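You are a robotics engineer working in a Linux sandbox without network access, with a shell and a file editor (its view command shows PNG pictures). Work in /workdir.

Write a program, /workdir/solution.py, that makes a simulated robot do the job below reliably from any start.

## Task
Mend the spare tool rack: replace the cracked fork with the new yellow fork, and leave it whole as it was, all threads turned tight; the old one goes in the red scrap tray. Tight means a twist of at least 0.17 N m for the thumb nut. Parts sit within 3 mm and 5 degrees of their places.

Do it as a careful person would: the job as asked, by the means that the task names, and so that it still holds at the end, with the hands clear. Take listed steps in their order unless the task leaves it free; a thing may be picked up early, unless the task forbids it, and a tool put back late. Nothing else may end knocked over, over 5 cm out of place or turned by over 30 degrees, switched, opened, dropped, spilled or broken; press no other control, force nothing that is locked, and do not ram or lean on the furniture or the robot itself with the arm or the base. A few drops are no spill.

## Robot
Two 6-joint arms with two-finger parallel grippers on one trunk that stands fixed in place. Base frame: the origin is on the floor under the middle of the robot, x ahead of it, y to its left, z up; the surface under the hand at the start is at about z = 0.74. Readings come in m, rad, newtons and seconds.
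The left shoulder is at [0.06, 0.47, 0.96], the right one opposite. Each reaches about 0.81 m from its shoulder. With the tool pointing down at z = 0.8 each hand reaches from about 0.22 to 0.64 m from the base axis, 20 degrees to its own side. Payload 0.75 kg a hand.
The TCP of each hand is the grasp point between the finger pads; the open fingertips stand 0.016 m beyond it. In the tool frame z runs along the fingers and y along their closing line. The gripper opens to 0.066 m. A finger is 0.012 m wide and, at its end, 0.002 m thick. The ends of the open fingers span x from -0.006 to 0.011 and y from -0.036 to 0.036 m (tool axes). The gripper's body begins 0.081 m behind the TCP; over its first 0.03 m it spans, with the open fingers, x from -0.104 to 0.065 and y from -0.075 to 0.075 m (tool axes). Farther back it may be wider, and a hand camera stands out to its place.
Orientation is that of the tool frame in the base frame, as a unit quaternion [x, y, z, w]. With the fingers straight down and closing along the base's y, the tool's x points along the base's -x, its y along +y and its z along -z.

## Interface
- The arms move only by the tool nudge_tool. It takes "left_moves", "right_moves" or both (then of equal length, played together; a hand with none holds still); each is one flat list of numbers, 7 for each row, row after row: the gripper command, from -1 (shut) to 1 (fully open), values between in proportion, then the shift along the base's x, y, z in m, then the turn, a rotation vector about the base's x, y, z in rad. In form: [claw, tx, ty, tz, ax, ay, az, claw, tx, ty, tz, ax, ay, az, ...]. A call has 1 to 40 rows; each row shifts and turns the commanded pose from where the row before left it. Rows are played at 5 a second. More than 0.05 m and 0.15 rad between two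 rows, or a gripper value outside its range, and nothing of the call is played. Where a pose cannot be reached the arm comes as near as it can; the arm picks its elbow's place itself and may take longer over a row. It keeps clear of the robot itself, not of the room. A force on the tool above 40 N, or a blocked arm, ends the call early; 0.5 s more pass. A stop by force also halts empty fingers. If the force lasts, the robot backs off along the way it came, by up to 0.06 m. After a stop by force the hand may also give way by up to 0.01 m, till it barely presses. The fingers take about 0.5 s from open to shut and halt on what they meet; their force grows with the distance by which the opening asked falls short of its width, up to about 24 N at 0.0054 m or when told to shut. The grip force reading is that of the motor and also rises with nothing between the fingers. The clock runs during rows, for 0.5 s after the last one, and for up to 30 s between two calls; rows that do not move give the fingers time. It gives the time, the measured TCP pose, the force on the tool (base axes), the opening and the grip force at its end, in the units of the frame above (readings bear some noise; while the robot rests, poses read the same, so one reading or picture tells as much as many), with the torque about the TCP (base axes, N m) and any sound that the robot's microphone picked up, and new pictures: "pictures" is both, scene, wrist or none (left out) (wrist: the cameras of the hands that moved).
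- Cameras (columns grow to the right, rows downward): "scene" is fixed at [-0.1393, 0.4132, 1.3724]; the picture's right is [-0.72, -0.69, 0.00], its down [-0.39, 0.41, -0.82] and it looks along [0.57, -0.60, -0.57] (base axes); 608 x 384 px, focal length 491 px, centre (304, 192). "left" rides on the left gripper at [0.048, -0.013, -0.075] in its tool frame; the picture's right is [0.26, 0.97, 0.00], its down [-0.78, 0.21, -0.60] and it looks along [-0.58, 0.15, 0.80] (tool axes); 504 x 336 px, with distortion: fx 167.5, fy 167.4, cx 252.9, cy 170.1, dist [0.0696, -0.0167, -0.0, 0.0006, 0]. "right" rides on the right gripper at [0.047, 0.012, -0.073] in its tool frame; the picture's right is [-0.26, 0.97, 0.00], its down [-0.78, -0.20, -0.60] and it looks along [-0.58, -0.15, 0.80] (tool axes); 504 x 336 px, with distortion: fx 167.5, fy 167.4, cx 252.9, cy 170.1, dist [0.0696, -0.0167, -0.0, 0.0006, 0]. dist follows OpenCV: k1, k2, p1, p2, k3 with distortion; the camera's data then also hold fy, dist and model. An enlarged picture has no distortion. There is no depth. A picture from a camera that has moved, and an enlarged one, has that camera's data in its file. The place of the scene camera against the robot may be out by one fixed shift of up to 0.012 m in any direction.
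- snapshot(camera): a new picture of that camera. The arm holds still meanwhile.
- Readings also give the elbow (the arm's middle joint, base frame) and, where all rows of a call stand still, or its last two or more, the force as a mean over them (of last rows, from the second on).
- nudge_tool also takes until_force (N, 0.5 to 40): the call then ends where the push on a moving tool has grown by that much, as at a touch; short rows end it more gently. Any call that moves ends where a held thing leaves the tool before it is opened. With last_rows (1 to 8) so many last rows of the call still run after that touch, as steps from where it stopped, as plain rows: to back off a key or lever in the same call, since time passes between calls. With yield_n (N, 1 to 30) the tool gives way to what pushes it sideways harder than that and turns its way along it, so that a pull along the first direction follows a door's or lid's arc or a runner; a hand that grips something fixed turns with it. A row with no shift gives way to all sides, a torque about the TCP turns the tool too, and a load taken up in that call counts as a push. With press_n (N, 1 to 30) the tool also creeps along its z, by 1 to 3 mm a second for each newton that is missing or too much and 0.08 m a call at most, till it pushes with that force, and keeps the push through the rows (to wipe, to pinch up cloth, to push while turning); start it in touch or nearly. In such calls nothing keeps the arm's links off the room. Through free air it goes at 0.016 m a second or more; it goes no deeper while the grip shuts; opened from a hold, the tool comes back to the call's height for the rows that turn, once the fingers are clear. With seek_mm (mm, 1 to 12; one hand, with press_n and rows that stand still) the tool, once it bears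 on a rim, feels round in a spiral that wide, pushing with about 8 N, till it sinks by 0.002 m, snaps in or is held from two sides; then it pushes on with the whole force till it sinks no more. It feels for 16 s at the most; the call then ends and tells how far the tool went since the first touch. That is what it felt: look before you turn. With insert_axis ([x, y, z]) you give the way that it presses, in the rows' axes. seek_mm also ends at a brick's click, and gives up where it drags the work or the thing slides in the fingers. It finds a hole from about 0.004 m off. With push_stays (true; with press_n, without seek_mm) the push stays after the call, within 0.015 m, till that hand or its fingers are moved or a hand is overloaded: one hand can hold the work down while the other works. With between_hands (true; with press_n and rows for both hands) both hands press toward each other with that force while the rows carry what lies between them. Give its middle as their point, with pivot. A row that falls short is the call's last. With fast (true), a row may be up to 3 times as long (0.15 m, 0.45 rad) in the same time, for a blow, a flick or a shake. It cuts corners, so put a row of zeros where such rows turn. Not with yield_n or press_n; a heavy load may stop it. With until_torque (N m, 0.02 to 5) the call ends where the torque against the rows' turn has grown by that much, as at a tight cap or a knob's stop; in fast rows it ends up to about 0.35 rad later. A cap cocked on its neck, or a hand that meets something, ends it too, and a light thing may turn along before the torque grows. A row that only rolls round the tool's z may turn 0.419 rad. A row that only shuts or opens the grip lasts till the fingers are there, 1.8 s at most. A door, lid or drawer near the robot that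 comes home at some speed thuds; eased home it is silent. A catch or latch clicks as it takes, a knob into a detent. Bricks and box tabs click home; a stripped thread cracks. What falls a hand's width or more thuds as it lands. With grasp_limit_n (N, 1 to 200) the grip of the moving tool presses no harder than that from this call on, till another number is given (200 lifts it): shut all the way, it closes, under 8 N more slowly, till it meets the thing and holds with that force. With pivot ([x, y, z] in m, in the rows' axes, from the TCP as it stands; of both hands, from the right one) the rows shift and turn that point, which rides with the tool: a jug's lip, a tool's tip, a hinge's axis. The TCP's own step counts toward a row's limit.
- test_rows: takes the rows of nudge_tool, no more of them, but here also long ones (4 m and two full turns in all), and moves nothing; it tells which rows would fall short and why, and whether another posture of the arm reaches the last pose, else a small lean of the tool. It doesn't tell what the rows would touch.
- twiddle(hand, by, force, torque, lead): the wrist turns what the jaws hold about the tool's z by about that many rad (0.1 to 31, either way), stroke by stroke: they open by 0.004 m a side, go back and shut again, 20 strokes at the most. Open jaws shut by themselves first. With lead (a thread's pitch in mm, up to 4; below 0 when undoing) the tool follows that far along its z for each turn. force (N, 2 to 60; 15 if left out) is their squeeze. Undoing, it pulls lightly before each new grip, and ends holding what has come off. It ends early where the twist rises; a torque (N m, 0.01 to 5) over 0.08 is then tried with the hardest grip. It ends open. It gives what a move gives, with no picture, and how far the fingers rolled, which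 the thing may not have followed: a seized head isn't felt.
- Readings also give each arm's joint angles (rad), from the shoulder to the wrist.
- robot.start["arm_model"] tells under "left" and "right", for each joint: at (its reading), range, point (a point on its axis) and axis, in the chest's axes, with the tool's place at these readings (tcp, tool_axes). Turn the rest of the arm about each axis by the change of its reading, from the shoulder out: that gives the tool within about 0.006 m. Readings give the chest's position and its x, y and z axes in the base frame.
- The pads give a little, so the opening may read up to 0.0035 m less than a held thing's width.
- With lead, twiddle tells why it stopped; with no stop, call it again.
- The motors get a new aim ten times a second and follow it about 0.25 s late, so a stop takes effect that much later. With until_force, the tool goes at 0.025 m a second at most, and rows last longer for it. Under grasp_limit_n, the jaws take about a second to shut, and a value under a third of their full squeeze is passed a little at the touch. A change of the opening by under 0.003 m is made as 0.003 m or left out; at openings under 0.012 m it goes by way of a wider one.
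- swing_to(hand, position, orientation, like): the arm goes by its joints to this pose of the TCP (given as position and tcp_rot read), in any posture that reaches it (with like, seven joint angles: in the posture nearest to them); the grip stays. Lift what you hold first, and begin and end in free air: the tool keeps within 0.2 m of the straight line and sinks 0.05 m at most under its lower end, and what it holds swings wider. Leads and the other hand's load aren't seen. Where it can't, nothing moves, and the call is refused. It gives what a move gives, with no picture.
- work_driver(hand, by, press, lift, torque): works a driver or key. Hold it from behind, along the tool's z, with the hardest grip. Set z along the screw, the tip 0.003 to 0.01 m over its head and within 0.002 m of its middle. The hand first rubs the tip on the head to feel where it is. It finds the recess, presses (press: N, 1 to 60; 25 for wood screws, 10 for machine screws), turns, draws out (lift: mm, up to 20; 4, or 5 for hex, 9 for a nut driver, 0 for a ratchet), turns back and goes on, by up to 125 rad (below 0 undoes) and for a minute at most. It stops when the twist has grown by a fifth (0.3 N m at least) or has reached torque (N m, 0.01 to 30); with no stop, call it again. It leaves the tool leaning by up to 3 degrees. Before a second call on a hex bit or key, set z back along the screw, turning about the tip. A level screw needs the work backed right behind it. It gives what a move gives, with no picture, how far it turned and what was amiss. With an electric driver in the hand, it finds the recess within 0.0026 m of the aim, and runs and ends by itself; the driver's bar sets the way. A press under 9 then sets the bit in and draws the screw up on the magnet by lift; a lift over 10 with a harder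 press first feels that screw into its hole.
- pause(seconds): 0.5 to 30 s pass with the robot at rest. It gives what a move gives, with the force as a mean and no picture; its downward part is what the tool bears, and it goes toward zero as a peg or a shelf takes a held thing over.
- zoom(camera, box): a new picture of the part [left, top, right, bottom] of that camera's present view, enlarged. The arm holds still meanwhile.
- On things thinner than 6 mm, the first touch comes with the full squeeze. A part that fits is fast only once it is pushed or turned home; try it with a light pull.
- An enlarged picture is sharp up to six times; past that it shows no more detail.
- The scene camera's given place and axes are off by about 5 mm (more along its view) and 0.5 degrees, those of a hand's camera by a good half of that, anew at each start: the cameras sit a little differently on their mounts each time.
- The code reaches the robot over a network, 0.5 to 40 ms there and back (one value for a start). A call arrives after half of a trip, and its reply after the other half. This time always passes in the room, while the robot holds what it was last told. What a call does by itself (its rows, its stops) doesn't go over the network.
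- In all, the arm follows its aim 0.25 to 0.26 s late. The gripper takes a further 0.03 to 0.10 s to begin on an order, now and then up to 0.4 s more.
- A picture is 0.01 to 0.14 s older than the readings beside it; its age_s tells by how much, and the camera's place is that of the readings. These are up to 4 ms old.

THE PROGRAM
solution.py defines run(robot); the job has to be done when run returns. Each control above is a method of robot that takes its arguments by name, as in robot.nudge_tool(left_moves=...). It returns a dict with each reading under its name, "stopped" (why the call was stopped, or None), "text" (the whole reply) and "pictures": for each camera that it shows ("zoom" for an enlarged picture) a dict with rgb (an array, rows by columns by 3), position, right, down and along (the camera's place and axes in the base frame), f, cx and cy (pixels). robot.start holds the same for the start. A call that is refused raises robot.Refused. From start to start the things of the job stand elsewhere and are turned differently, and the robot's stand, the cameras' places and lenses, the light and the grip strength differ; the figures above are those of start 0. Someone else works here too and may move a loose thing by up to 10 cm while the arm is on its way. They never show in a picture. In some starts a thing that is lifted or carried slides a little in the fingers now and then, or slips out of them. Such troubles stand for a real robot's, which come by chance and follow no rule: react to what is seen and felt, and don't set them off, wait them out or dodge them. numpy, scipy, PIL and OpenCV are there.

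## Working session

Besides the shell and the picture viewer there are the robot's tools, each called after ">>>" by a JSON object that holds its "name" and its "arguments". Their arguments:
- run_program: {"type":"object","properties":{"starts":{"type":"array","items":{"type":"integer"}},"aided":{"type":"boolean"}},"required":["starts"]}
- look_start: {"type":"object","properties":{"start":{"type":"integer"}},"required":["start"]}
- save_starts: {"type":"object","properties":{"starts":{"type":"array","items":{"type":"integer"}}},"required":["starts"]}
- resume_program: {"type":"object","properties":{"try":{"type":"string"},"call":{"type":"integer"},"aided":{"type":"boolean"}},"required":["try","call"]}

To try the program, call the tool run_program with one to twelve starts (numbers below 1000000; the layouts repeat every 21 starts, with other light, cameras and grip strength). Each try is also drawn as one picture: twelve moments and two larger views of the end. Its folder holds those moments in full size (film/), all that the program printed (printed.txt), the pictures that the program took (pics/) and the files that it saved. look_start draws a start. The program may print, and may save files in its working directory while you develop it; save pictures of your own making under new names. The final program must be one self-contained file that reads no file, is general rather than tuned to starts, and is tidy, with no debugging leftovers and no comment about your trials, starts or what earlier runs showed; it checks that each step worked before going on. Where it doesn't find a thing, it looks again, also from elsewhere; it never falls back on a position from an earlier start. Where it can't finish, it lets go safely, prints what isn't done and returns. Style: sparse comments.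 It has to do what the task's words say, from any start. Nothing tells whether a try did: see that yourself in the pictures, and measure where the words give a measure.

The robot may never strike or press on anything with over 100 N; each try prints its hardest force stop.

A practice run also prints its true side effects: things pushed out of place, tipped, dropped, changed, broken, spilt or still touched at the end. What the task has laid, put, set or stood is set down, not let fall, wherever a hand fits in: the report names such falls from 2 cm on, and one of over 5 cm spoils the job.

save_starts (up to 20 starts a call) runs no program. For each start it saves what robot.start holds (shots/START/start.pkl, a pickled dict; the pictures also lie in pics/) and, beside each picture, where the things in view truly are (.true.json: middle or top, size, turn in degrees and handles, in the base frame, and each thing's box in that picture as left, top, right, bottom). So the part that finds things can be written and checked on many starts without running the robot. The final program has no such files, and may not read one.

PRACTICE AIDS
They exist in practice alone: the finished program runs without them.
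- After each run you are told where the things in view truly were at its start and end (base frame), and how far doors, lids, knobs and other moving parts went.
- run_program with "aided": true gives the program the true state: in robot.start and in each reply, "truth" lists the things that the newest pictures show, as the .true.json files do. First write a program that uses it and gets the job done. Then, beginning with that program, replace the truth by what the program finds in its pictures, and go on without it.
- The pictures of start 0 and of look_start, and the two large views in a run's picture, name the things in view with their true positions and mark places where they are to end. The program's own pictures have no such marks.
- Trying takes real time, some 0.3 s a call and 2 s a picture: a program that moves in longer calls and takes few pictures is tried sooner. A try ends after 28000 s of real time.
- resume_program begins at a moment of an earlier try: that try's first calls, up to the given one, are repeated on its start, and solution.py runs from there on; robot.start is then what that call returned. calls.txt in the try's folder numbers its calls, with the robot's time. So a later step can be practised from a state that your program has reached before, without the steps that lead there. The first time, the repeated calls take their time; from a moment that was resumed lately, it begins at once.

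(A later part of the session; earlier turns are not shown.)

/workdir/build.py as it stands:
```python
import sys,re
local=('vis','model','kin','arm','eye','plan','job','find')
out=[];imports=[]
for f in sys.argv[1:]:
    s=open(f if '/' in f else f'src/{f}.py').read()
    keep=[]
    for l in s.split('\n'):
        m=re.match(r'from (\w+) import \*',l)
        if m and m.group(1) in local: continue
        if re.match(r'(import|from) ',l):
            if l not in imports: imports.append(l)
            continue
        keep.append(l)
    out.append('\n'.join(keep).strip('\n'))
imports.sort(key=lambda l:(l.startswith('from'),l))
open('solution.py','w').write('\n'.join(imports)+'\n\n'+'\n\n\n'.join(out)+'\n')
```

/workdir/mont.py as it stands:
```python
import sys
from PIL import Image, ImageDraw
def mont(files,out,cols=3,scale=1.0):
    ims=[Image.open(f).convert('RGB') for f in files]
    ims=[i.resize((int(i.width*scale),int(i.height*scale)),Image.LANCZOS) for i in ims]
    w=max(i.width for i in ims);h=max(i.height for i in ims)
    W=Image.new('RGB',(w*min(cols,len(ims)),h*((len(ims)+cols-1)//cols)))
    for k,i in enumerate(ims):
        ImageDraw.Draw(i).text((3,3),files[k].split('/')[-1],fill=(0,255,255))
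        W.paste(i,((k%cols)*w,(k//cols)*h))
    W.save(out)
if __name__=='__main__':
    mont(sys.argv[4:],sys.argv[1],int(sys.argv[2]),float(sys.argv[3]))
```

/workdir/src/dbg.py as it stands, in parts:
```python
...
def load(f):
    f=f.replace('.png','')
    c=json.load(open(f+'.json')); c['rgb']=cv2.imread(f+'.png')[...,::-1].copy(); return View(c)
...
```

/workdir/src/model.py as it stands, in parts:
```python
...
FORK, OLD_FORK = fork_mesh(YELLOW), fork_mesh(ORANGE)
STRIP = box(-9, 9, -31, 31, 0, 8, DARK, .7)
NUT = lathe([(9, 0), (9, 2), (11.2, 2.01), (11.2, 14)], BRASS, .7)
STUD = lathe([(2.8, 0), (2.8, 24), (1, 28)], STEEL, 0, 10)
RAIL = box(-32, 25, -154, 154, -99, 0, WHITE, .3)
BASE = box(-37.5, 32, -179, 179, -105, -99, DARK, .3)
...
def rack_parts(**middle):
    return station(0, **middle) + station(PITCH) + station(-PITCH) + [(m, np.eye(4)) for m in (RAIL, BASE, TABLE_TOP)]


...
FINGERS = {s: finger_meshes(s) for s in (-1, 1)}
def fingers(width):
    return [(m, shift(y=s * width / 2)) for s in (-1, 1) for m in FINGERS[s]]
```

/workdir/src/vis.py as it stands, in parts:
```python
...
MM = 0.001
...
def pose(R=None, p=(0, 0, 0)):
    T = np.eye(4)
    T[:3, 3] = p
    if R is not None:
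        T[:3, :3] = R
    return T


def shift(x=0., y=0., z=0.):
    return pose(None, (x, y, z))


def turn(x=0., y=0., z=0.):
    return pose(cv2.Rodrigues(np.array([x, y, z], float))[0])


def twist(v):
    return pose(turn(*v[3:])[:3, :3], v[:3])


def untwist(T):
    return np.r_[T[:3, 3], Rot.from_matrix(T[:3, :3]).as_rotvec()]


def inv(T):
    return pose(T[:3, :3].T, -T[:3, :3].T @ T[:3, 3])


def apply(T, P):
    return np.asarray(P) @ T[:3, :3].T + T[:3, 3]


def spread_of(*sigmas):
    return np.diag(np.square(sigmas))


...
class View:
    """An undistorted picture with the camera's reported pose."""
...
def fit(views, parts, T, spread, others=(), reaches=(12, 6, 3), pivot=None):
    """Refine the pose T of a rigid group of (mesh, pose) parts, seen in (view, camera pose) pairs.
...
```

```bash
cd /workdir; sed -i 's/RAIL = box(-32, 25, -154, 154, -99, 0, WHITE, .3)/RAIL = box(-33, 25, -154, 154, -99, 0, WHITE, .3)/; s/NUT = lathe(\[(9, 0), (9, 2), (11.2, 2.01), (11.2, 14)\]/NUT = lathe([(10, 0), (11.1, 1.5), (11.2, 14)]/' src/model.py
cat > src/arm.py <<'EOF'
import numpy as np
from scipy.spatial.transform import Rotation as Rot
from vis import *

UPPER, FOREARM, HAND = np.array([.06, 0, .3]), .3, .1997
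LIMITS = np.array([[-3.0, 3.0], [-1.75, 1.17], [.36, 3.05], [-2.9, 2.9], [.15, 2.12], [-3.0, 3.0]])
STIFFNESS = np.array([43, 265, 227, 78, 37, 10.4])
LEVERS = np.array([.55, .55, .4, .2, .2, .05])
WRIST_TO_TOOL = turn(y=np.pi / 2)
OPEN = .066


class Trouble(Exception):
    pass


def between(A, B, t):
    v = Rot.from_matrix(B[:3, :3] @ A[:3, :3].T).as_rotvec()
    return pose(turn(*t * v)[:3, :3] @ A[:3, :3], A[:3, 3] + t * (B[:3, 3] - A[:3, 3]))


def gap(A, B):
    d = untwist(inv(A) @ B)
    return np.linalg.norm(d[:3]), np.linalg.norm(d[3:])


class Chain:
    def __init__(self, name):
        self.name, self.sign = name, -1 if name == 'left' else 1
        self.shoulder = np.array([.06, -.47 * self.sign, .96])

    def frames(self, q):
        s = self.sign
        steps = [turn(y=q[1]), shift(*UPPER) @ turn(y=q[2] - np.pi / 2), shift(FOREARM) @ turn(x=s * q[3]),
                 turn(y=q[4]), turn(x=s * q[5])]
        out = [pose(None, self.shoulder) @ turn(z=s * q[0])]
        for step in steps:
            out.append(out[-1] @ step)
        return out

    def fk(self, q):
        return self.frames(q)[-1] @ shift(HAND) @ WRIST_TO_TOOL

    def torques(self, q, force, reach=HAND):
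        """Joint torques of a force (base axes) that acts this far from the wrist."""
        F, s = self.frames(q), self.sign
        axes = [s * F[0][:3, 2], F[1][:3, 1], F[2][:3, 1], s * F[3][:3, 0], F[4][:3, 1], s * F[5][:3, 0]]
        return (np.cross(apply(F[5], (reach, 0, 0)) - np.array(F)[:, :3, 3], force) * axes).sum(1)

    def solve(self, T):
        v = T[:3, 3] - HAND * T[:3, 2] - self.shoulder
        upper, offset = np.linalg.norm(UPPER), np.arctan2(UPPER[0], UPPER[2])
        bend = np.arccos(np.clip((v @ v - upper ** 2 - FOREARM ** 2) / (2 * upper * FOREARM), -1, 1))
        rise = np.arctan2(v[2], np.hypot(*v[:2])) \
            + np.arctan2(FOREARM * np.sin(bend), upper + FOREARM * np.cos(bend))
        waist, lean, elbow = np.arctan2(v[1], v[0]), np.pi / 2 - rise - offset, bend + offset
        A = (inv(turn(z=waist) @ turn(y=lean + elbow - np.pi / 2)) @ T @ inv(WRIST_TO_TOOL))[:3, :3]
        return np.array([self.sign * waist, lean, elbow, self.sign * np.arctan2(A[1, 0], -A[2, 0]),
                         np.arccos(np.clip(A[0, 0], -1, 1)), self.sign * np.arctan2(A[0, 1], A[0, 2])])


class Arm(Chain):
    """Steers an arm by its joints, making up for their sag and friction."""

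    def __init__(self, rig, name):
        super().__init__(name)
        self.rig, self.claw, self.load = rig, 1., 0.
        self.trim = np.zeros((2, 6))
        self.note(rig.robot.start)
        self.cmd = self.q.copy()

    def note(self, reply):
        get = lambda key: reply[f'{self.name}_{key}']
        self.read = pose(Rot.from_quat(get('tcp_rot')).as_matrix(), get('position'))
        self.q, self.width, self.force = self.solve(self.read), get('width'), np.array(get('ft_force'))
        self.torque = np.array(get('torque'))

    def lag(self, q, way):
        """How far each joint stays beyond its command when it goes up (1), down (-1) or stands (0)."""
        lever = self.torques(q, (0, 0, -1), .1)
        middle = MM * (np.array([0, -2, 7, 0, 0, 0]) + np.array([0, 53, 0, 60, 30, 0]) * lever)
        half = MM * (np.array([2.3, 5, 9, 4, 5.5, 4.5]) + np.array([0, 30, 0, 0, 0, 0]) * abs(lever))
        weight = self.torques(q, (0, 0, -self.load)) / STIFFNESS
        return middle + weight - way * half + (1 + way) / 2 * self.trim[0] + (1 - way) / 2 * self.trim[1]

    def swing(self, q):
        T = self.fk(q)
        self.rig.call('swing_to', hand=self.name, position=T[:3, 3].tolist(), like=np.insert(q, 2, 0).tolist(),
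                      orientation=Rot.from_matrix(T[:3, :3]).as_quat().tolist())
        self.cmd = q.copy()

    def play(self, steps, **options):
        """Play (joint command, opening) steps; False if the robot stopped early."""
        rows, last = [], self.fk(self.cmd)
        for q, width in steps:
            T = self.fk(q)
            d, a = T[:3, 3] - last[:3, 3], Rot.from_matrix(T[:3, :3] @ last[:3, :3].T).as_rotvec()
            n = int(max(np.linalg.norm(d) / .048, np.linalg.norm(a) / .145)) + 1
            self.claw = self.claw if width is None else float(np.clip(2 * width / OPEN - 1, -1, 1))
            rows += [([self.claw, *np.round(d / n, 7), *np.round(a / n, 7)], q)] * n
            last = T
        for k in range(0, len(rows), 40):
            flat = [float(x) for row, _ in rows[k:k + 40] for x in row]
            reply = self.rig.call('nudge_tool', **{self.name + '_moves': flat}, pictures='none', **options)
            self.cmd = rows[k:k + 40][-1][1].copy()
            if reply['stopped']:
                print(f'{self.name} hand: {reply["stopped"]}')
                self.swing(self.q - self.lag(self.q, 0))
                return False
        return True

    def steps(self, path, force=(0, 0, 0), slack=.0003):
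        """Commands that take the joints along a path, and the way each joint last went."""
        out, q, way = [], self.q, np.zeros(6)
        for k, aim in enumerate(path):
            ahead = path[min(k + 2, len(path) - 1)] - q
            new = np.where((abs(ahead) * LEVERS > slack) | (way * ahead > 0), np.sign(ahead), 0)
            push = self.torques(aim, force) / STIFFNESS
            if k == 0:
                out.append((q - self.lag(q, new) + push, None))
            way, q = new, np.where(new * (aim - q) > 0, aim, q)
            out.append((q - self.lag(q, way) + push, None))
        return out, way

    def follow(self, path, rest=2, learn=0., force=(0, 0, 0), slack=.0003, **options):
        steps, way = self.steps(path, force, slack)
        done = self.play(steps + steps[-1:] * rest, **options)
        if done:
            miss = np.clip(self.q - path[-1], -.012, .012)
            self.trim += learn * miss * [way > 0, way < 0]
        return done

    def grip(self, width, **options):
        self.play([(self.cmd, width)], **options)
        return self.width

    def relax(self):
        self.play([(self.q - self.lag(self.q, 0), None)])
EOF
cat > src/eye.py <<'EOF'
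from arm import *
from model import *

WIDE, TIPS = (60, 10, 444, 266), (170, 90, 340, 203)
TIP = shift(.003, 0, .016)
# What the motors' readings may be off by: the rack's pose, the joints' zeros, their give, and a local rest.
DOUBT = np.array([.01] * 3 + [.005, .005, .03] + [.03] * 6 + [.01, .05, .03, .03] + [.0006] * 3 + [.002] * 3)


def tool(p, azimuth=0, tilt=0):
    """Pose of the fingertips at p, the hand leaning by tilt toward -x turned by azimuth (degrees)."""
    return pose(None, p) @ turn(z=np.radians(azimuth)) @ turn(y=np.pi - np.radians(tilt))


class Hand(Arm):
    """An arm that learns from its camera where its fingertips truly are in the rack's frame."""

    def __init__(self, rig, name):
        super().__init__(rig, name)
        self.camera = inv(self.read) @ View(rig.robot.start['pictures'][name]).T
        self.mount, self.base = inv(TIP) @ self.camera, np.eye(4)
        self.x, self.P, self.seen_at = np.zeros(len(DOUBT)), np.diag(DOUBT ** 2), self.q

    def tip_at(self, q, x=None):
        x = self.x if x is None else x
        give = np.r_[0, x[12:16], 0] * self.torques(q, (0, 0, -1), .1)
        return twist(x[:6]) @ self.base @ self.fk(q + x[6:12] + give) @ TIP @ twist(x[16:] * self.nearness(q))

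    def nearness(self, q):
        return np.exp(-np.sum(np.square(q - self.seen_at)) / .3)

    @property
    def tip(self):
        return self.tip_at(self.q)

    def joints(self, T):
        """The joint readings that put the fingertips at T, or None."""
        aim = inv(twist(self.x[:6]) @ self.base)
        exact = self.solve(aim @ T @ inv(TIP))
        q = exact - self.x[6:12]
        for _ in range(2):
            q = q + exact - self.solve(aim @ self.tip_at(q) @ inv(TIP))
        ok = (q > LIMITS[:, 0]).all() and (q < LIMITS[:, 1]).all() and exact[2] > LIMITS[2, 0]
        return q if ok else None

    def path(self, poses):
        out = [self.joints(T) for T in poses]
        if any(q is None for q in out):
            raise Trouble('a pose is out of reach')
        return out

    def line(self, T, step=.02, start=None):
        start = self.tip if start is None else start
        d, a = gap(start, T)
        n = int(max(d / step, a / (6 * step))) + 1
        return [between(start, T, (k + 1) / n) for k in range(n)]

    def move(self, T, step=.02, **options):
        return self.follow(self.path(self.line(T, step)), **options)

    def settle(self, T, tolerance=.0008, point=(0, 0, 0), tries=6):
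        """Move to T in free air until a point of the hand is within the tolerance."""
        miss = lambda: np.linalg.norm(apply(self.tip, point) - apply(T, point))
        for _ in range(tries):
            if miss() < tolerance and gap(self.tip, T)[1] < .012:
                break
            self.move(T, .006 if miss() < .03 else .02, learn=.5 if miss() < .03 else 0, slack=tolerance / 2)
        return miss()

    def look(self, box=WIDE):
        view = View(self.rig.robot.zoom(camera=self.name, box=list(box))['pictures']['zoom'])
        self.read = view.T @ inv(self.camera)
        self.q = self.solve(self.read)
        return view

    def calibrate(self):
        view, parts = self.look(TIPS), fingers(self.width)
        along = self.mount[:3, 2]
        for seed in (0, .006, -.006, .012, -.012):
            K, share, _ = fit([(view, self.mount)], parts, pose(None, seed * along), spread_of(*[.005] * 3, *[.003] * 3),
                              reaches=(36, 24, 12, 6, 3, 3), pivot=self.mount)
            if share > .8:
                self.mount = inv(K) @ self.mount
                return True
        return False

    def locate(self, parts, held=(), view=None, least=.55):
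        """Correct the hand's own pose by a picture of the rack; returns how well the picture fitted."""
        self.view = view = view or self.look()
        keep = np.r_[np.ones(16), np.full(6, .9 * self.nearness(self.q))]
        self.x, self.P = self.x * keep, self.P * np.outer(keep, keep) + np.diag((1 - keep ** 2) * DOUBT ** 2)
        self.seen_at = self.q
        T = self.tip
        J = np.array([untwist(inv(T) @ self.tip_at(self.q, self.x + 1e-5 * e)) / 1e-5 for e in np.eye(len(DOUBT))]).T
        S = J @ self.P @ J.T
        others = [(m, T @ L) for m, L in fingers(self.width) + list(held)]
        doubt = np.sqrt(np.trace(S[:3, :3]) + .1 ** 2 * np.trace(S[3:, 3:]))
        for reaches in [(10, 5, 3)] * (doubt < .003) + [(30, 20, 12, 6, 3), (50, 36, 24, 16, 10, 6, 3)]:
            G, share, left = fit([(view, T @ self.mount)], parts, np.eye(4), S, others, reaches, T)
            if share > least:
                gain = self.P @ J.T @ np.linalg.inv(S)
                self.x = self.x + gain @ untwist(inv(T) @ inv(G) @ T)
                self.P = self.P - gain @ (S - left) @ gain.T
                break
        return share


class Rig:
    def __init__(self, robot):
        self.robot = robot
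        self.hands = [Hand(self, name) for name in ('left', 'right')]

    def call(self, control, **arguments):
        self.reply = getattr(self.robot, control)(**arguments)
        for hand in self.hands:
            hand.note(self.reply)
        return self.reply
EOF
python3 - <<'EOF'
s=open('/workdir/src/model.py').read()
s=s.replace("    return [(m, shift(y=s * width / 2)) for s in (-1, 1) for m in FINGERS[s]]","    return [(m, shift(-.003, s * width / 2, -.016)) for s in (-1, 1) for m in FINGERS[s]]")
open('/workdir/src/model.py','w').write(s)
EOF
cat > /tmp/head.py <<'EOF'
import pickle, time
np.set_printoptions(precision=1, suppress=True, linewidth=170)
def fmt(T):
    v=untwist(T); return '%s %s'%(v[:3]*1000, np.degrees(v[3:]))
def off(a,T):
    return '%s %s'%((a.tip[:3,3]-T[:3,3])*1000, np.degrees(untwist(a.tip@inv(T))[3:]))
def truerack(robot):
    f=[t for t in robot.start['truth'] if t['name']=='cracked fork'][0]
    return pose(None,f['centre'])@turn(z=np.radians(f['yaw']-90))@shift(.018,0,-.004)
def things(robot,rack,name,y=0,cam='left',r=.04):
    out=[]
    for t in robot.snapshot(camera=cam).get('truth',[]):
        c=apply(inv(rack),t['centre'])
        if name in t['name'] and abs(c[1]-y)<r: out.append('%s yaw %s tilt %s'%(c*1000,t['yaw'],t['tilt']))
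    return out
def begin(robot):
    rack=truerack(robot); rig=Rig(robot)
    for a in rig.hands:
        a.base=inv(rack); a.swing(a.solve(tool((.3,-.3*a.sign,1.05)))); print(a.calibrate())
    return rack,rig
EOF
cat > /tmp/main.py <<'EOF'
def run(robot):
    rack,rig=begin(robot); L,R=rig.hands
    parts=rack_parts(fork=OLD_FORK); a=R; az=20*a.sign
    T=tool((-.16,-.03*a.sign,.12),az,40); a.move(T); print(a.locate(parts),off(a,T)); print(a.locate(parts),off(a,T))
    G=tool((-.057,0,.024),az,58)@shift(z=.008)
    T=G@shift(z=-.06); a.move(T); print(a.locate(parts),off(a,T))
    rng=np.random.default_rng(0); X=[];Y=[]
    for i in range(14):
        U=T@shift(*rng.uniform(-.01,.01,3)); t0=rig.reply['time_s']; a.move(U,.006,learn=.5); e=off(a,U); m=a.settle(U)
        print(e,'->',round(m*1000,1),round(rig.reply['time_s']-t0,1))
        F=a.frames(a.q); s=a.sign; axes=np.array([s*F[0][:3,2],F[1][:3,1],F[2][:3,1],s*F[3][:3,0],F[4][:3,1],s*F[5][:3,0]])
        X.append(a.q-a.cmd); Y.append(a.torques(a.q,a.force)+axes@a.torque)
    X=np.array(X);Y=np.array(Y); print('kp',[np.polyfit(X[:,j],Y[:,j],1).round(2).tolist() for j in range(6)]); print(a.trim*1000)
    t0=rig.reply['time_s']; q=a.q; a.swing(a.q-a.lag(a.q,0)); print('resync',rig.reply['time_s']-t0,(a.q-q)*1000)
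    a.grip(.05); T=G@shift(z=-.03); a.settle(T); print(a.locate(parts),off(a,T)); a.settle(G); print(off(a,G)); print(a.grip(0),off(a,G))
    back=a.base[:3,:3].T@[-1,0,0]; G=a.tip
    for f in range(2,32,2):
        x=min(a.tip[0,3]-G[0,3],0)
        ok=a.follow(a.path([shift(x-.002)@G]),force=f*back); print(f,off(a,G),a.width,a.force,(a.q-a.cmd)*1000)
        if a.tip[0,3]-G[0,3]<-.02 or not ok: break
    print(things(robot,rack,'holder',cam='right',r=.07))
    a.move(shift(-.085)@G,.006); print(off(a,G),a.width,a.force,(a.q-a.cmd)*1000)
    print(things(robot,rack,'holder',cam='right',r=.07)); a.look()
EOF
python3 build.py vis model arm eye /tmp/head.py /tmp/main.py; python3 -c "
import sys,pickle; sys.path.insert(0,'src')
from eye import *
class R: start=pickle.load(open('shots/1/start.pkl','rb'))
r=Rig(R); a=r.hands[1]; a.x=np.random.randn(22)*DOUBT*.5; T=tool((.4,-.1,.9),20,30); q=a.joints(T); print(q,untwist(inv(T)@a.tip_at(q))); print(a.steps([q+.01,q]))"
```

```text
[ 0.93588245  0.3168089   1.73524464 -0.44034824  0.69368121  0.84254444] [-3.03862713e-10  7.64554364e-10  7.25974947e-10 -2.38592935e-09
 -1.29567506e-09 -5.01588013e-12]
([(array([ 0.98797733,  0.68042853,  0.62739669, -0.00561614,  1.79614474,
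        0.98542013]), None), (array([ 0.94358245,  0.28605762,  1.74724464, -0.43576859,  0.69729086,
        0.84804444]), None), (array([ 0.93358245,  0.27581297,  1.71924464, -0.44579771,  0.68721947,
        0.83804444]), None)], array([-1., -1., -1., -1., -1., -1.]))
```

>>> {"name": "run_program", "arguments": {"starts": [1], "aided": true}}

```text
start 1: the program crashed; ended at 9 s after 6 calls; force stops 0; side effects: none; picture: runs/012_start1/film.png
truly, at the start (base frame, m): yellow fork middle [0.447, 0.211, 0.849], turned 90.0 degrees; clamp strip middle [0.465, 0.211, 0.858], turned -90.0 degrees; spare tool holder middle [0.408, 0.211, 0.849], turned -90.0 degrees; yellow fork middle [0.368, 0.323, 0.744], turned -36.0 degrees; clamp strip middle [0.465, 0.103, 0.858], turned -90.0 degrees; spare tool holder middle [0.408, 0.103, 0.849], turned -90.0 degrees; yellow fork middle [0.447, -0.006, 0.849], turned 90.0 degrees; clamp strip middle [0.465, -0.006, 0.858], turned -90.0 degrees; spare tool holder middle [0.408, -0.006, 0.849], turned -90.0 degrees; thumb nut middle [0.465, 0.234, 0.869], turned -90.0 degrees; thumb nut middle [0.465, 0.19, 0.869], turned -90.0 degrees; thumb nut middle [0.465, 0.125, 0.869], turned -90.0 degrees; thumb nut middle [0.465, 0.081, 0.869], turned -90.0 degrees; thumb nut middle [0.465, 0.017, 0.869], turned -90.0 degrees; thumb nut middle [0.465, -0.027, 0.869], turned -90.0 degrees; cracked fork middle [0.447, 0.103, 0.849], turned 90.0 degrees
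truly, at the end (base frame, m): yellow fork middle [0.447, 0.211, 0.849], turned 90.0 degrees; clamp strip middle [0.465, 0.211, 0.858], turned -90.0 degrees; spare tool holder middle [0.408, 0.211, 0.849], turned -90.0 degrees; yellow fork middle [0.368, 0.323, 0.744], turned -36.0 degrees; clamp strip middle [0.465, 0.103, 0.858], turned -90.0 degrees; spare tool holder middle [0.408, 0.103, 0.849], turned -90.0 degrees; yellow fork middle [0.447, -0.006, 0.849], turned 90.0 degrees; clamp strip middle [0.465, -0.006, 0.858], turned -90.0 degrees; spare tool holder middle [0.408, -0.006, 0.849], turned -90.0 degrees; thumb nut middle [0.465, 0.234, 0.869], turned -90.0 degrees; thumb nut middle [0.465, 0.19, 0.869], turned -90.0 degrees; thumb nut middle [0.465, 0.125, 0.869], turned -90.0 degrees; thumb nut middle [0.465, 0.081, 0.869], turned -90.0 degrees; thumb nut middle [0.465, 0.017, 0.869], turned -90.0 degrees; thumb nut middle [0.465, -0.027, 0.869], turned -90.0 degrees; cracked fork middle [0.447, 0.103, 0.849], turned 90.0 degrees
True
True
Traceback (most recent call last):
  File "solution.py", line 606, in run
    T=tool((-.16,-.03*a.sign,.12),az,40); a.move(T); print(a.locate(parts),off(a,T)); print(a.locate(parts),off(a,T))
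                                                           ~~~~~~~~^^^^^^^
  File "solution.py", line 560, in locate
    for reaches in [(10, 5, 3)] * (doubt < .003) + [(30, 20, 12, 6, 3), (50, 36, 24, 16, 10, 6, 3)]:
                   ~~~~~~~~~~~~~^~~~~~~~~~~~~~~~
TypeError: can't multiply sequence by non-int of type 'numpy.bool'
```

```bash
cd /workdir; sed -i 's/\[(10, 5, 3)\] \* (doubt < .003)/[(10, 5, 3)] * int(doubt < .003)/' src/eye.py; python3 build.py vis model arm eye /tmp/head.py /tmp/main.py; python3 - <<'EOF'
import sys,pickle; sys.path.insert(0,'src')
from eye import *
rack,data,logs=pickle.load(open(f'runs/011_start7/log.pkl','rb'))
class R:
    start=pickle.load(open('shots/7/start.pkl','rb'))
    def zoom(**k): return {'pictures':{'zoom':R.pic}}
import time
r=Rig(R); parts=rack_parts(fork=OLD_FORK)
for a in r.hands:
    a.base=inv(rack); D=[d for d in data if d['h']==a.name]; R.pic=D[0]['pic']; print(a.calibrate(),a.mount[:3,3])
    for d in D[1:12]:
        R.pic=d['pic']; v=a.look(); T=a.tip; t=time.time(); s=a.locate(parts,view=v); print(round(s,2),(untwist(inv(T)@a.tip)*1000).round(1),round(time.time()-t,2))
EOF
```

```text
True [ 0.04727178 -0.01442628 -0.09180738]
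0.93 [  0.2  18.6   7.5 -40.3  65.7 -34.4] 0.69
0.92 [ 1.2 -2.7  1.1  7.3 10.   4.4] 0.2
0.96 [ 1.3  1.2  1.6 -1.1  2.   2.2] 0.21
0.94 [-0.5  0.3 -0.3 -0.9  0.4 -0. ] 0.13
0.9 [-0.3  0.3  0.2 -1.1  0.1 -0.6] 0.2
0.87 [ 0.3 -1.8  1.1  3.4  1.3  3.3] 0.17
0.91 [ 0.5  0.2  0.4  0.6  1.7 -0.3] 0.17
0.9 [0.1 0.1 0.1 0.1 0.3 0.3] 0.12
0.9 [-0.  -0.7 -0.1  0.9 -0.4 -0.1] 0.12
0.92 [ 0.2  0.2 -0.  -0.4  0.5 -0.4] 0.14
0.92 [ 0.4  0.4  0.  -0.7  0.8  0.2] 0.16
True [ 0.04160522  0.01290767 -0.08874895]
0.95 [ -0.7  -0.8   1.   -5.6   2.8 -28.6] 0.27
0.92 [-0.6 -1.3 -0.3  3.6  1.6  0.2] 0.19
0.77 [ 1.3 -0.  -0.2  5.1  3.3  1.4] 0.17
0.92 [-0.  -0.2 -0.1  0.2  0.2 -0.1] 0.12
0.91 [ 1.  -0.4  0.2  1.5  2.2  0.8] 0.11
0.94 [-0.4 -0.2 -0.2  0.5 -0.5 -0.3] 0.12
0.89 [ 0.3 -0.4  0.   0.6  1.2  0.6] 0.11
0.89 [-0.   0.2 -0.1 -0.5  0.4  0.1] 0.18
0.89 [ 0.2  0.3 -0.2 -1.2  0.1 -0.4] 0.11
0.89 [ 0.7 -0.2  0.1  0.8  1.3  0.8] 0.12
0.86 [-0.3 -0.3 -0.   0.7 -0.7 -0.5] 0.08
```

>>> {"name": "run_program", "arguments": {"starts": [1], "aided": true}}

```text
start 1: the program ran to its end; ended at 93 s after 68 calls; force stops 0; side effects: spare holder is still touched; picture: runs/013_start1/film.png
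truly, at the start (base frame, m): yellow fork middle [0.447, 0.211, 0.849], turned 90.0 degrees; clamp strip middle [0.465, 0.211, 0.858], turned -90.0 degrees; spare tool holder middle [0.408, 0.211, 0.849], turned -90.0 degrees; yellow fork middle [0.368, 0.323, 0.744], turned -36.0 degrees; clamp strip middle [0.465, 0.103, 0.858], turned -90.0 degrees; spare tool holder middle [0.408, 0.103, 0.849], turned -90.0 degrees; yellow fork middle [0.447, -0.006, 0.849], turned 90.0 degrees; clamp strip middle [0.465, -0.006, 0.858], turned -90.0 degrees; spare tool holder middle [0.408, -0.006, 0.849], turned -90.0 degrees; thumb nut middle [0.465, 0.234, 0.869], turned -90.0 degrees; thumb nut middle [0.465, 0.19, 0.869], turned -90.0 degrees; thumb nut middle [0.465, 0.125, 0.869], turned -90.0 degrees; thumb nut middle [0.465, 0.081, 0.869], turned -90.0 degrees; thumb nut middle [0.465, 0.017, 0.869], turned -90.0 degrees; thumb nut middle [0.465, -0.027, 0.869], turned -90.0 degrees; cracked fork middle [0.447, 0.103, 0.849], turned 90.0 degrees
truly, at the end (base frame, m): yellow fork middle [0.447, 0.211, 0.849], turned 90.0 degrees; clamp strip middle [0.465, 0.211, 0.858], turned -90.0 degrees; spare tool holder middle [0.408, 0.211, 0.849], turned -90.0 degrees; yellow fork middle [0.368, 0.323, 0.744], turned -36.0 degrees; clamp strip middle [0.465, 0.103, 0.858], turned -90.0 degrees; spare tool holder middle [0.322, 0.1, 0.833], turned -90.0 degrees; yellow fork middle [0.447, -0.006, 0.849], turned 90.0 degrees; clamp strip middle [0.465, -0.006, 0.858], turned -90.0 degrees; spare tool holder middle [0.408, -0.006, 0.849], turned -90.0 degrees; thumb nut middle [0.465, 0.234, 0.869], turned -90.0 degrees; thumb nut middle [0.465, 0.19, 0.869], turned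 -90.0 degrees; thumb nut middle [0.465, 0.125, 0.869], turned -90.0 degrees; thumb nut middle [0.465, 0.081, 0.869], turned -90.0 degrees; cracked fork middle [0.447, 0.103, 0.849], turned 90.0 degrees; left sprung finger middle [0.387, 0.078, 0.849], turned to -0.0 degrees (shut 0.0, open 16.0); right sprung finger middle [0.387, 0.128, 0.849], turned to -0.0 degrees (shut 0.0, open 16.0)
truly, parts that move: left sprung finger turns from 0 (shut) to 16 (open) degrees: -0 at the start, -0 to -0 on the way, -0 at the end; right sprung finger turns from 0 (shut) to 16 (open) degrees: -0 at the start, -0 to -0 on the way, -0 at the end
True
True
0.8740458015267176 [-1.  -0.2  0.5] [ 3.   2.4 -3.6]
0.8904593639575971 [-1.  -0.2  0.6] [ 3.   2.5 -3.6]
0.689665746703465 [-4.5  0.9 -3. ] [0.2 0.3 0.8]
[ 0.  -0.7 -0.4] [-0.1  0.   0.1] -> 0.8 2.1
[-1.7  0.3  0.5] [ 0.1 -0.2  0.1] -> 0.7 6.1
[0.3 0.1 0.3] [ 0.1 -0.  -0.3] -> 0.5 1.7
[ 0.1 -0.3 -0.3] [ 0.1 -0.  -0.2] -> 0.5 1.8
[-0.5  0.   0.3] [-0.1 -0.1  0.2] -> 0.5 1.9
[0.3 0.7 0.3] [-0.1 -0.3  0.5] -> 0.8 4.6
[-0.4 -0.4 -1.2] [-0.1 -0.1  0. ] -> 1.2 9.8
[-0.8 -1.3 -0.6] [-0.2 -0.2  0.2] -> 0.6 9.7
[ 1.1 -1.2  0.3] [-0.   0.  -0.1] -> 0.7 4.4
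[ 0.4  0.3 -0.6] [ 0.4  0.1 -0. ] -> 0.8 1.6
[-0.4  0.1  1.3] [ 0.1 -0.  -0.2] -> 0.2 3.0
[-0.2 -0.7 -0.5] [-0.5  0.1  0.2] -> 0.7 2.7
[-0.6 -0.8 -1.3] [-0.3 -0.  -0.1] -> 0.4 4.4
[-0.4  0.3  0.3] [-0.   0.2  0.1] -> 0.6 1.7
kp [[-53.16, 0.82], [94.53, -2.43], [206.08, -2.31], [-11.79, -0.16], [-28.77, -1.16], [3.48, 0.04]]
[[ 0.4 -0.4  4.4  0.3  2.3  1.2]
 [ 1.7 -0.4 -3.8 -0.4  0.4  1. ]]
resync 0.7999999999999972 [ 0.1  0.1  0.4 -0.5  1.   2.4]
0.5567615136403639 [ 0.5 -0.3  0. ] [ 0.1 -0.2 -0. ]
[-0.5  0.4 -0.2] [-0.1  0.1  0.1]
0.0297 [-0.6  0.4 -0.1] [-0.1  0.1  0.1]
2 [-5.6  0.4  0. ] [-0.4 -0.3  0.3] 0.0294 [8.3 4.4 0.6] [-22.   48.8   7.   -2.6   6.5   8.1]
4 [-10.1   1.   -0.3] [-0.6  0.   0.1] 0.0294 [15.5 10.8 -0.5] [-50.   54.7  -9.1   9.4  16.9 -21.2]
6 [-22.9   3.7  -0.8] [-0.8  0.   0.9] 0.0294 [11.7 -0.5  0.2] [-63.5  48.9   1.8   8.6  27.4 -18.9]
['[-80.   3.   4.] yaw -89.0 tilt 179']
[-86.6  -3.3 -15.7] [-1.3  0.9 -0.4] 0.0294 [ 4.4 19.8 -7.6] [-1.5 72.6 -1.2 21.2  0.8 -8.7]
['[-143.   -3.  -12.] yaw -90.0 tilt 177']
```

```bash
cd /workdir; ls runs/013_start1/pics | grep png | tr '\n' ' '; python3 mont.py pics/a.png 3 1.0 $(ls runs/013_start1/pics/*.png | tail -7 | grep -v scene) runs/013_start1/film/$(ls runs/013_start1/film | tail -1); ls runs/013_start1/film
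```

```text
000_left.png 000_right.png 000_scene.png 002_zoom.png 004_zoom.png 007_zoom.png 008_zoom.png 010_zoom.png 068_zoom.png 080_right.png 082_right.png 083_zoom.png 00_0s.png
01_9s.png
02_20s.png
03_25s.png
04_37s.png
05_43s.png
06_54s.png
07_60s.png
08_72s.png
09_77s.png
10_88s.png
11_93s.png
```

View /workdir/pics/a.png

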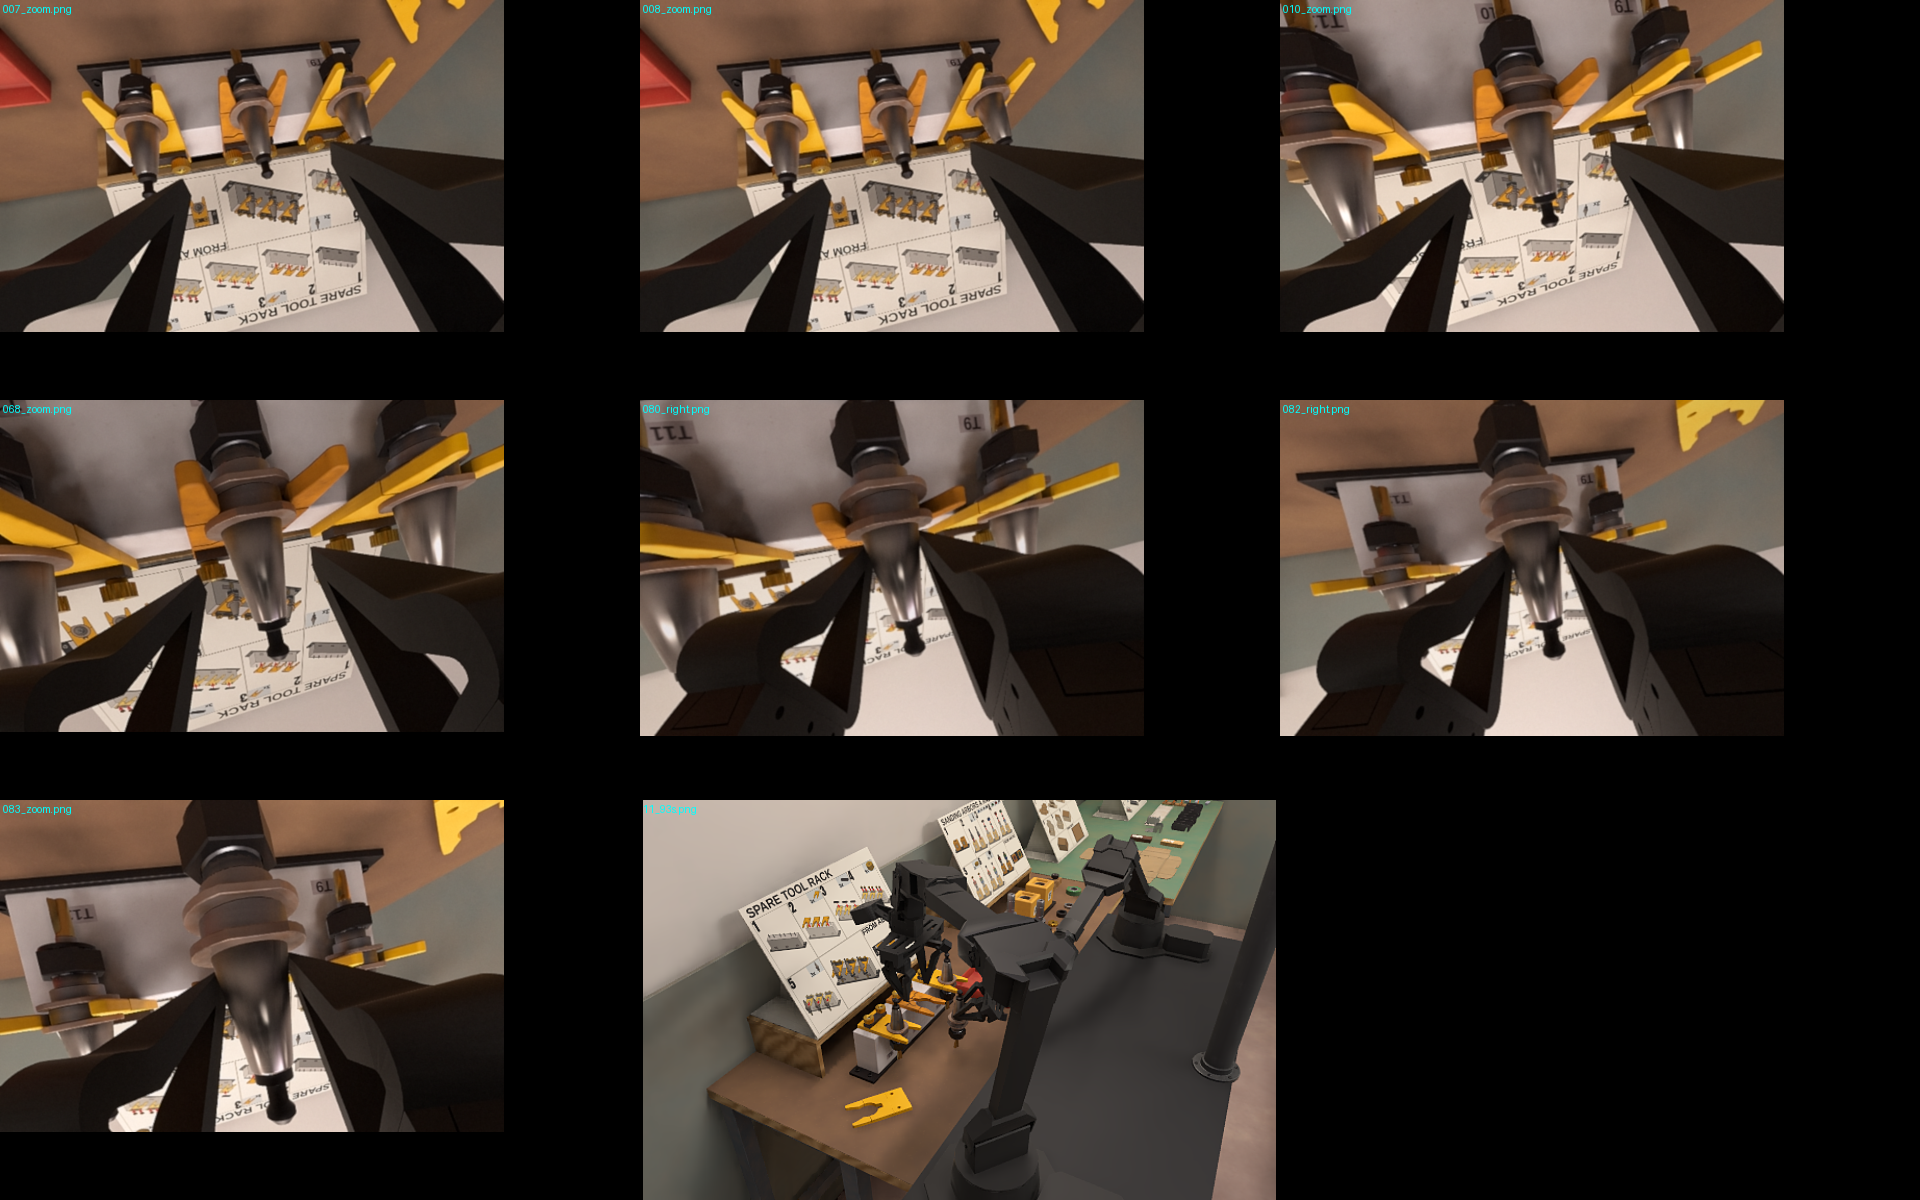

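```bash
cd /workdir
cp /tmp/head.py src/head.py
sed -i 's/NUT = lathe(\[(10, 0), (11.1, 1.5), (11.2, 14)\]/NUT = lathe([(6, 0), (6, 1.8), (11.1, 1.81), (11.2, 14)]/' src/model.py
python3 - <<'EOF'
s=open('/workdir/src/arm.py').read()
s=s.replace('''    def follow(self, path, rest=2, learn=0., force=(0, 0, 0), slack=.0003, **options):
        steps, way = self.steps(path, force, slack)
        done = self.play(steps + steps[-1:] * rest, **options)''','''    def follow(self, path, rest=2, learn=0., force=(0, 0, 0), slack=.0003, width=None, **options):
        steps, way = self.steps(path, force, slack)
        first = [] if width is None else [(self.cmd, width)]
        done = self.play(first + steps + steps[-1:] * rest, **options)''')
open('/workdir/src/arm.py','w').write(s)
EOF
cat >> src/head.py <<'EOF'
def take_holder(rig,a):
    parts=rack_parts(fork=OLD_FORK); az=30*a.sign
    T=tool((-.16,-.03*a.sign,.12),az,40); a.move(T); a.locate(parts)
    G=tool((-.057,0,.021),az,45)@shift(z=.004)
    T=G@shift(z=-.05); a.move(T,width=.05); s=a.locate(parts); a.settle(G@shift(z=-.02),.002); s2=a.locate(parts); a.settle(G); print(s,s2,a.grip(0),off(a,G))
    G=a.tip; a.load=4.5; back=a.base[:3,:3].T@[-1,0,0]
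    a.move(shift(-.025)@G,.004,force=4*back); print(off(a,G))
    a.move(shift(-.085)@G,.006); print(off(a,G),(a.q-a.cmd+0-a.lag(a.q,0))*1000)
    a.move(shift(-.1,-.15*a.sign,0)@G); a.relax()
EOF
cat > /tmp/main.py <<'EOF'
def run(robot):
    rack,rig=begin(robot); L,R=rig.hands
    take_holder(rig,R)
    a=L; parts=rack_parts(fork=OLD_FORK,holder=False)
    a.move(tool((-.1,.03,.13),-10,30)); print(a.locate(parts))
    z=.026
    def at(al,rho,z,t=25): return tool((0,.022,z),al,t)@turn(z=-np.radians(rho))@shift(z=.003)
    a.move(at(-10,0,.06),width=.032); print(a.locate(parts)); a.settle(at(-10,0,.04)); print(a.locate(parts)); a.settle(at(-10,0,z))
    last=-90; cur=(-10,0)
    def arc(p,q,z):
        n=int((abs(p[0]-q[0])+abs(p[1]-q[1]))/8.2)+1
        return a.path([at(p[0]+(q[0]-p[0])*k/n,p[1]+(q[1]-p[1])*k/n,z) for k in range(1,n+1)])
    plan=[(0,45,.018)]*4+[(0,60,.018)]*4+[(18,0,.018)]*3+[(15,35,.018)]*3+[(0,60,0)]*3+[(0,60,.018)]*22
    for i,(A,Rr,w) in enumerate(plan):
        s,e=(-10-A,-Rr),(-10+A,Rr)
        a.follow(arc(cur,s,z) if cur!=s else a.path([at(*s,z)]),width=.032,rest=1); o0=off(a,at(*s,z))
        r=[t for t in robot.snapshot(camera='left')['truth'] if t['name']=='thumb nut' and abs(apply(inv(rack),t['centre'])[1]-.022)<.02]
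        if not r: break
        r=r[0]; c=apply(inv(rack),r['centre']); print('   turned',(r['yaw']-last)%360,c*1000,r['tilt']); last=r['yaw']; z=c[2]+.002
        if r['tilt']>20: break
        t0=rig.reply['time_s']; a.follow(arc(s,e,z),width=w,rest=1); cur=e
        print(i,A,Rr,o0[:17],'end',off(a,at(*e,z)),a.width,round(rig.reply['time_s']-t0,1),end='')
    print(things(robot,rack,'holder',-.15,cam='right',r=.07))
EOF
python3 build.py vis model arm eye head /tmp/main.py
```

```text
(no output)
```

>>> {"name": "run_program", "arguments": {"starts": [1], "aided": true}}

```text
start 1: the program ran to its end; ended at 279 s after 114 calls; force stops 0; side effects: spare holder is still touched; picture: runs/014_start1/film.png
truly, at the start (base frame, m): yellow fork middle [0.447, 0.211, 0.849], turned 90.0 degrees; clamp strip middle [0.465, 0.211, 0.858], turned -90.0 degrees; spare tool holder middle [0.408, 0.211, 0.849], turned -90.0 degrees; yellow fork middle [0.368, 0.323, 0.744], turned -36.0 degrees; clamp strip middle [0.465, 0.103, 0.858], turned -90.0 degrees; spare tool holder middle [0.408, 0.103, 0.849], turned -90.0 degrees; yellow fork middle [0.447, -0.006, 0.849], turned 90.0 degrees; clamp strip middle [0.465, -0.006, 0.858], turned -90.0 degrees; spare tool holder middle [0.408, -0.006, 0.849], turned -90.0 degrees; thumb nut middle [0.465, 0.234, 0.869], turned -90.0 degrees; thumb nut middle [0.465, 0.19, 0.869], turned -90.0 degrees; thumb nut middle [0.465, 0.125, 0.869], turned -90.0 degrees; thumb nut middle [0.465, 0.081, 0.869], turned -90.0 degrees; thumb nut middle [0.465, 0.017, 0.869], turned -90.0 degrees; thumb nut middle [0.465, -0.027, 0.869], turned -90.0 degrees; cracked fork middle [0.447, 0.103, 0.849],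 turned 90.0 degrees
truly, at the end (base frame, m): yellow fork middle [0.447, 0.211, 0.849], turned 90.0 degrees; clamp strip middle [0.465, 0.211, 0.858], turned -90.0 degrees; spare tool holder middle [0.408, 0.211, 0.849], turned -90.0 degrees; yellow fork middle [0.368, 0.323, 0.744], turned -36.0 degrees; clamp strip middle [0.465, 0.103, 0.858], turned -90.0 degrees; spare tool holder middle [0.308, -0.046, 0.833], turned -94.0 degrees; yellow fork middle [0.447, -0.006, 0.849], turned 90.0 degrees; clamp strip middle [0.465, -0.006, 0.858], turned -90.0 degrees; spare tool holder middle [0.408, -0.006, 0.849], turned -90.0 degrees; thumb nut middle [0.465, 0.234, 0.869], turned -90.0 degrees; thumb nut middle [0.465, 0.19, 0.869], turned -90.0 degrees; thumb nut middle [0.464, 0.127, 0.876], turned 160.0 degrees; thumb nut middle [0.465, 0.081, 0.869], turned -90.0 degrees; thumb nut middle [0.465, 0.017, 0.869], turned -90.0 degrees; thumb nut middle [0.465, -0.027, 0.869], turned -90.0 degrees; cracked fork middle [0.447, 0.103, 0.849], turned 90.0 degrees
 3.8   turned 92.0 [ 0. 22. 25.] 0
4 0 60 [ 0.3  1.2 -1.8]  end [-0.2  1.6  2.1] [ 0.4  0.2 -0.3] 0.0213 4.6   turned 104.0 [ 0. 22. 25.] 0
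5 0 60 [ 0.1  0.3 -1.8]  end [0.7 2.1 0.5] [ 0.2  0.2 -0. ] 0.0216 4.6   turned 133.0 [ 0. 22. 25.] 0
6 0 60 [-0.5  1.  -1.6]  end [1.  3.  2.5] [0.3 0.  0.4] 0.0213 4.6   turned 93.0 [ 0. 22. 26.] 0
7 0 60 [ 0.3  0.2 -1.9]  end [0.5 1.9 0.4] [ 0.3  0.2 -0.1] 0.0216 4.6   turned 132.0 [ 0. 22. 26.] 0
8 18 0 [ 0.5 -1.5  1. ]  end [ 0.4  0.5 -0.1] [-0.   0.2 -0.1] 0.0211 2.3   turned 36.0 [ 0. 22. 26.] 0
9 18 0 [ 0.4 -2.   0.9]  end [ 0.5  0.4 -0.2] [ 0.3 -0.2 -0.2] 0.0211 2.4   turned 35.0 [ 0. 22. 26.] 0
10 18 0 [ 0.  -2.1  2. ]  end [1.1 0.5 1. ] [-0.  -0.1 -0. ] 0.02 2.4   turned 26.0 [ 0. 22. 26.] 0
11 15 35 [ 1.1 -2.   0.2]  end [-1.  -0.7 -3.9] [ 0.5  0.3 -0.5] 0.0213 4.1   turned 72.0 [ 0. 22. 27.] 0
12 15 35 [ 0.1 -2.6  0.4]  end [ 0.8  1.5 -1.5] [ 0.5 -0.1 -0.2] 0.0213 4.0   turned 91.0 [ 0. 22. 27.] 0
13 15 35 [-0.6 -2.9 -0.2]  end [ 0.9  1.4 -1.5] [ 0.7 -0.  -0.2] 0.0213 4.0   turned 90.0 [ 0. 22. 27.] 0
14 0 60 [-0.  -1.9  0.3]  end [1.  3.2 3.5] [ 0.3 -0.1  0.1] 0.0203 4.3   turned 101.0 [ 0. 22. 27.] 0
15 0 60 [-0.3 -0.9 -2.5]  end [1.  1.9 0.4] [0.5 0.  0.1] 0.0213 4.6   turned 134.0 [ 0. 22. 28.] 0
16 0 60 [ 0.9 -0.7 -3. ]  end [ 1.1  2.  -1. ] [ 0.7 -0.  -0.1] 0.0213 4.6   turned 135.0 [ 0. 22. 28.] 0
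17 0 60 [ 0.5 -1.4 -2.2]  end [4.4 5.9 3. ] [ 0.7 -0.3  0. ] 0.0211 4.6   turned 87.0 [ 0. 22. 28.] 0
18 0 60 [ 0.5 -2.3 -2.3]  end [3.1 5.2 3.2] [ 0.4 -0.2  0.7] 0.0211 4.5   turned 91.0 [ 0. 22. 29.] 0
19 0 60 [ 1.  -1.3 -3.2]  end [3.7 5.6 2. ] [0.7 0.  0.4] 0.0213 4.7   turned 89.0 [ 0. 22. 29.] 0
20 0 60 [ 0.8 -1.1 -3. ]  end [3.3 4.2 0.2] [0.7 0.  0.4] 0.0216 4.6   turned 90.0 [ 0. 22. 29.] 0
left hand: stopped in row 18 (left hand): the held thing left the tool; the commanded pose is now the measured one
21 0 60 [ 1.5 -2.3 -2.8]  end [10.4  8.5  2.8] [ 3.4 -1.1 -5.1] 0.0173 5.3   turned 43.0 [ 0. 22. 29.] 0
22 0 60 [ 0.3  0.4 -1.8]  end [0.5 1.8 2.5] [ 0.4  0.1 -0.2] 0.0213 4.6   turned 97.0 [ 0. 22. 29.] 0
23 0 60 [-1.  -0.  -1.7]  end [-2.2 -0.3  3.8] [-0.1  0.3  0.3] 0.0203 5.2   turned 137.0 [ 0. 22. 30.] 0
24 0 60 [-0.9  0.  -1.4]  end [-0.5  1.   0.6] [ 0.3  0.2 -0.1] 0.0213 4.4   turned 132.0 [ 0. 22. 30.] 0
25 0 60 [-1.3 -0.1 -2.9]  end [-0.7  3.  -0.7] [0.4 0.5 0.6] 0.02 4.3   turned 135.0 [-1. 24. 31.] 23
['[-157. -149.  -12.] yaw -94.0 tilt 180', '[ -57. -109.    4.] yaw -90.0 tilt 180']
```

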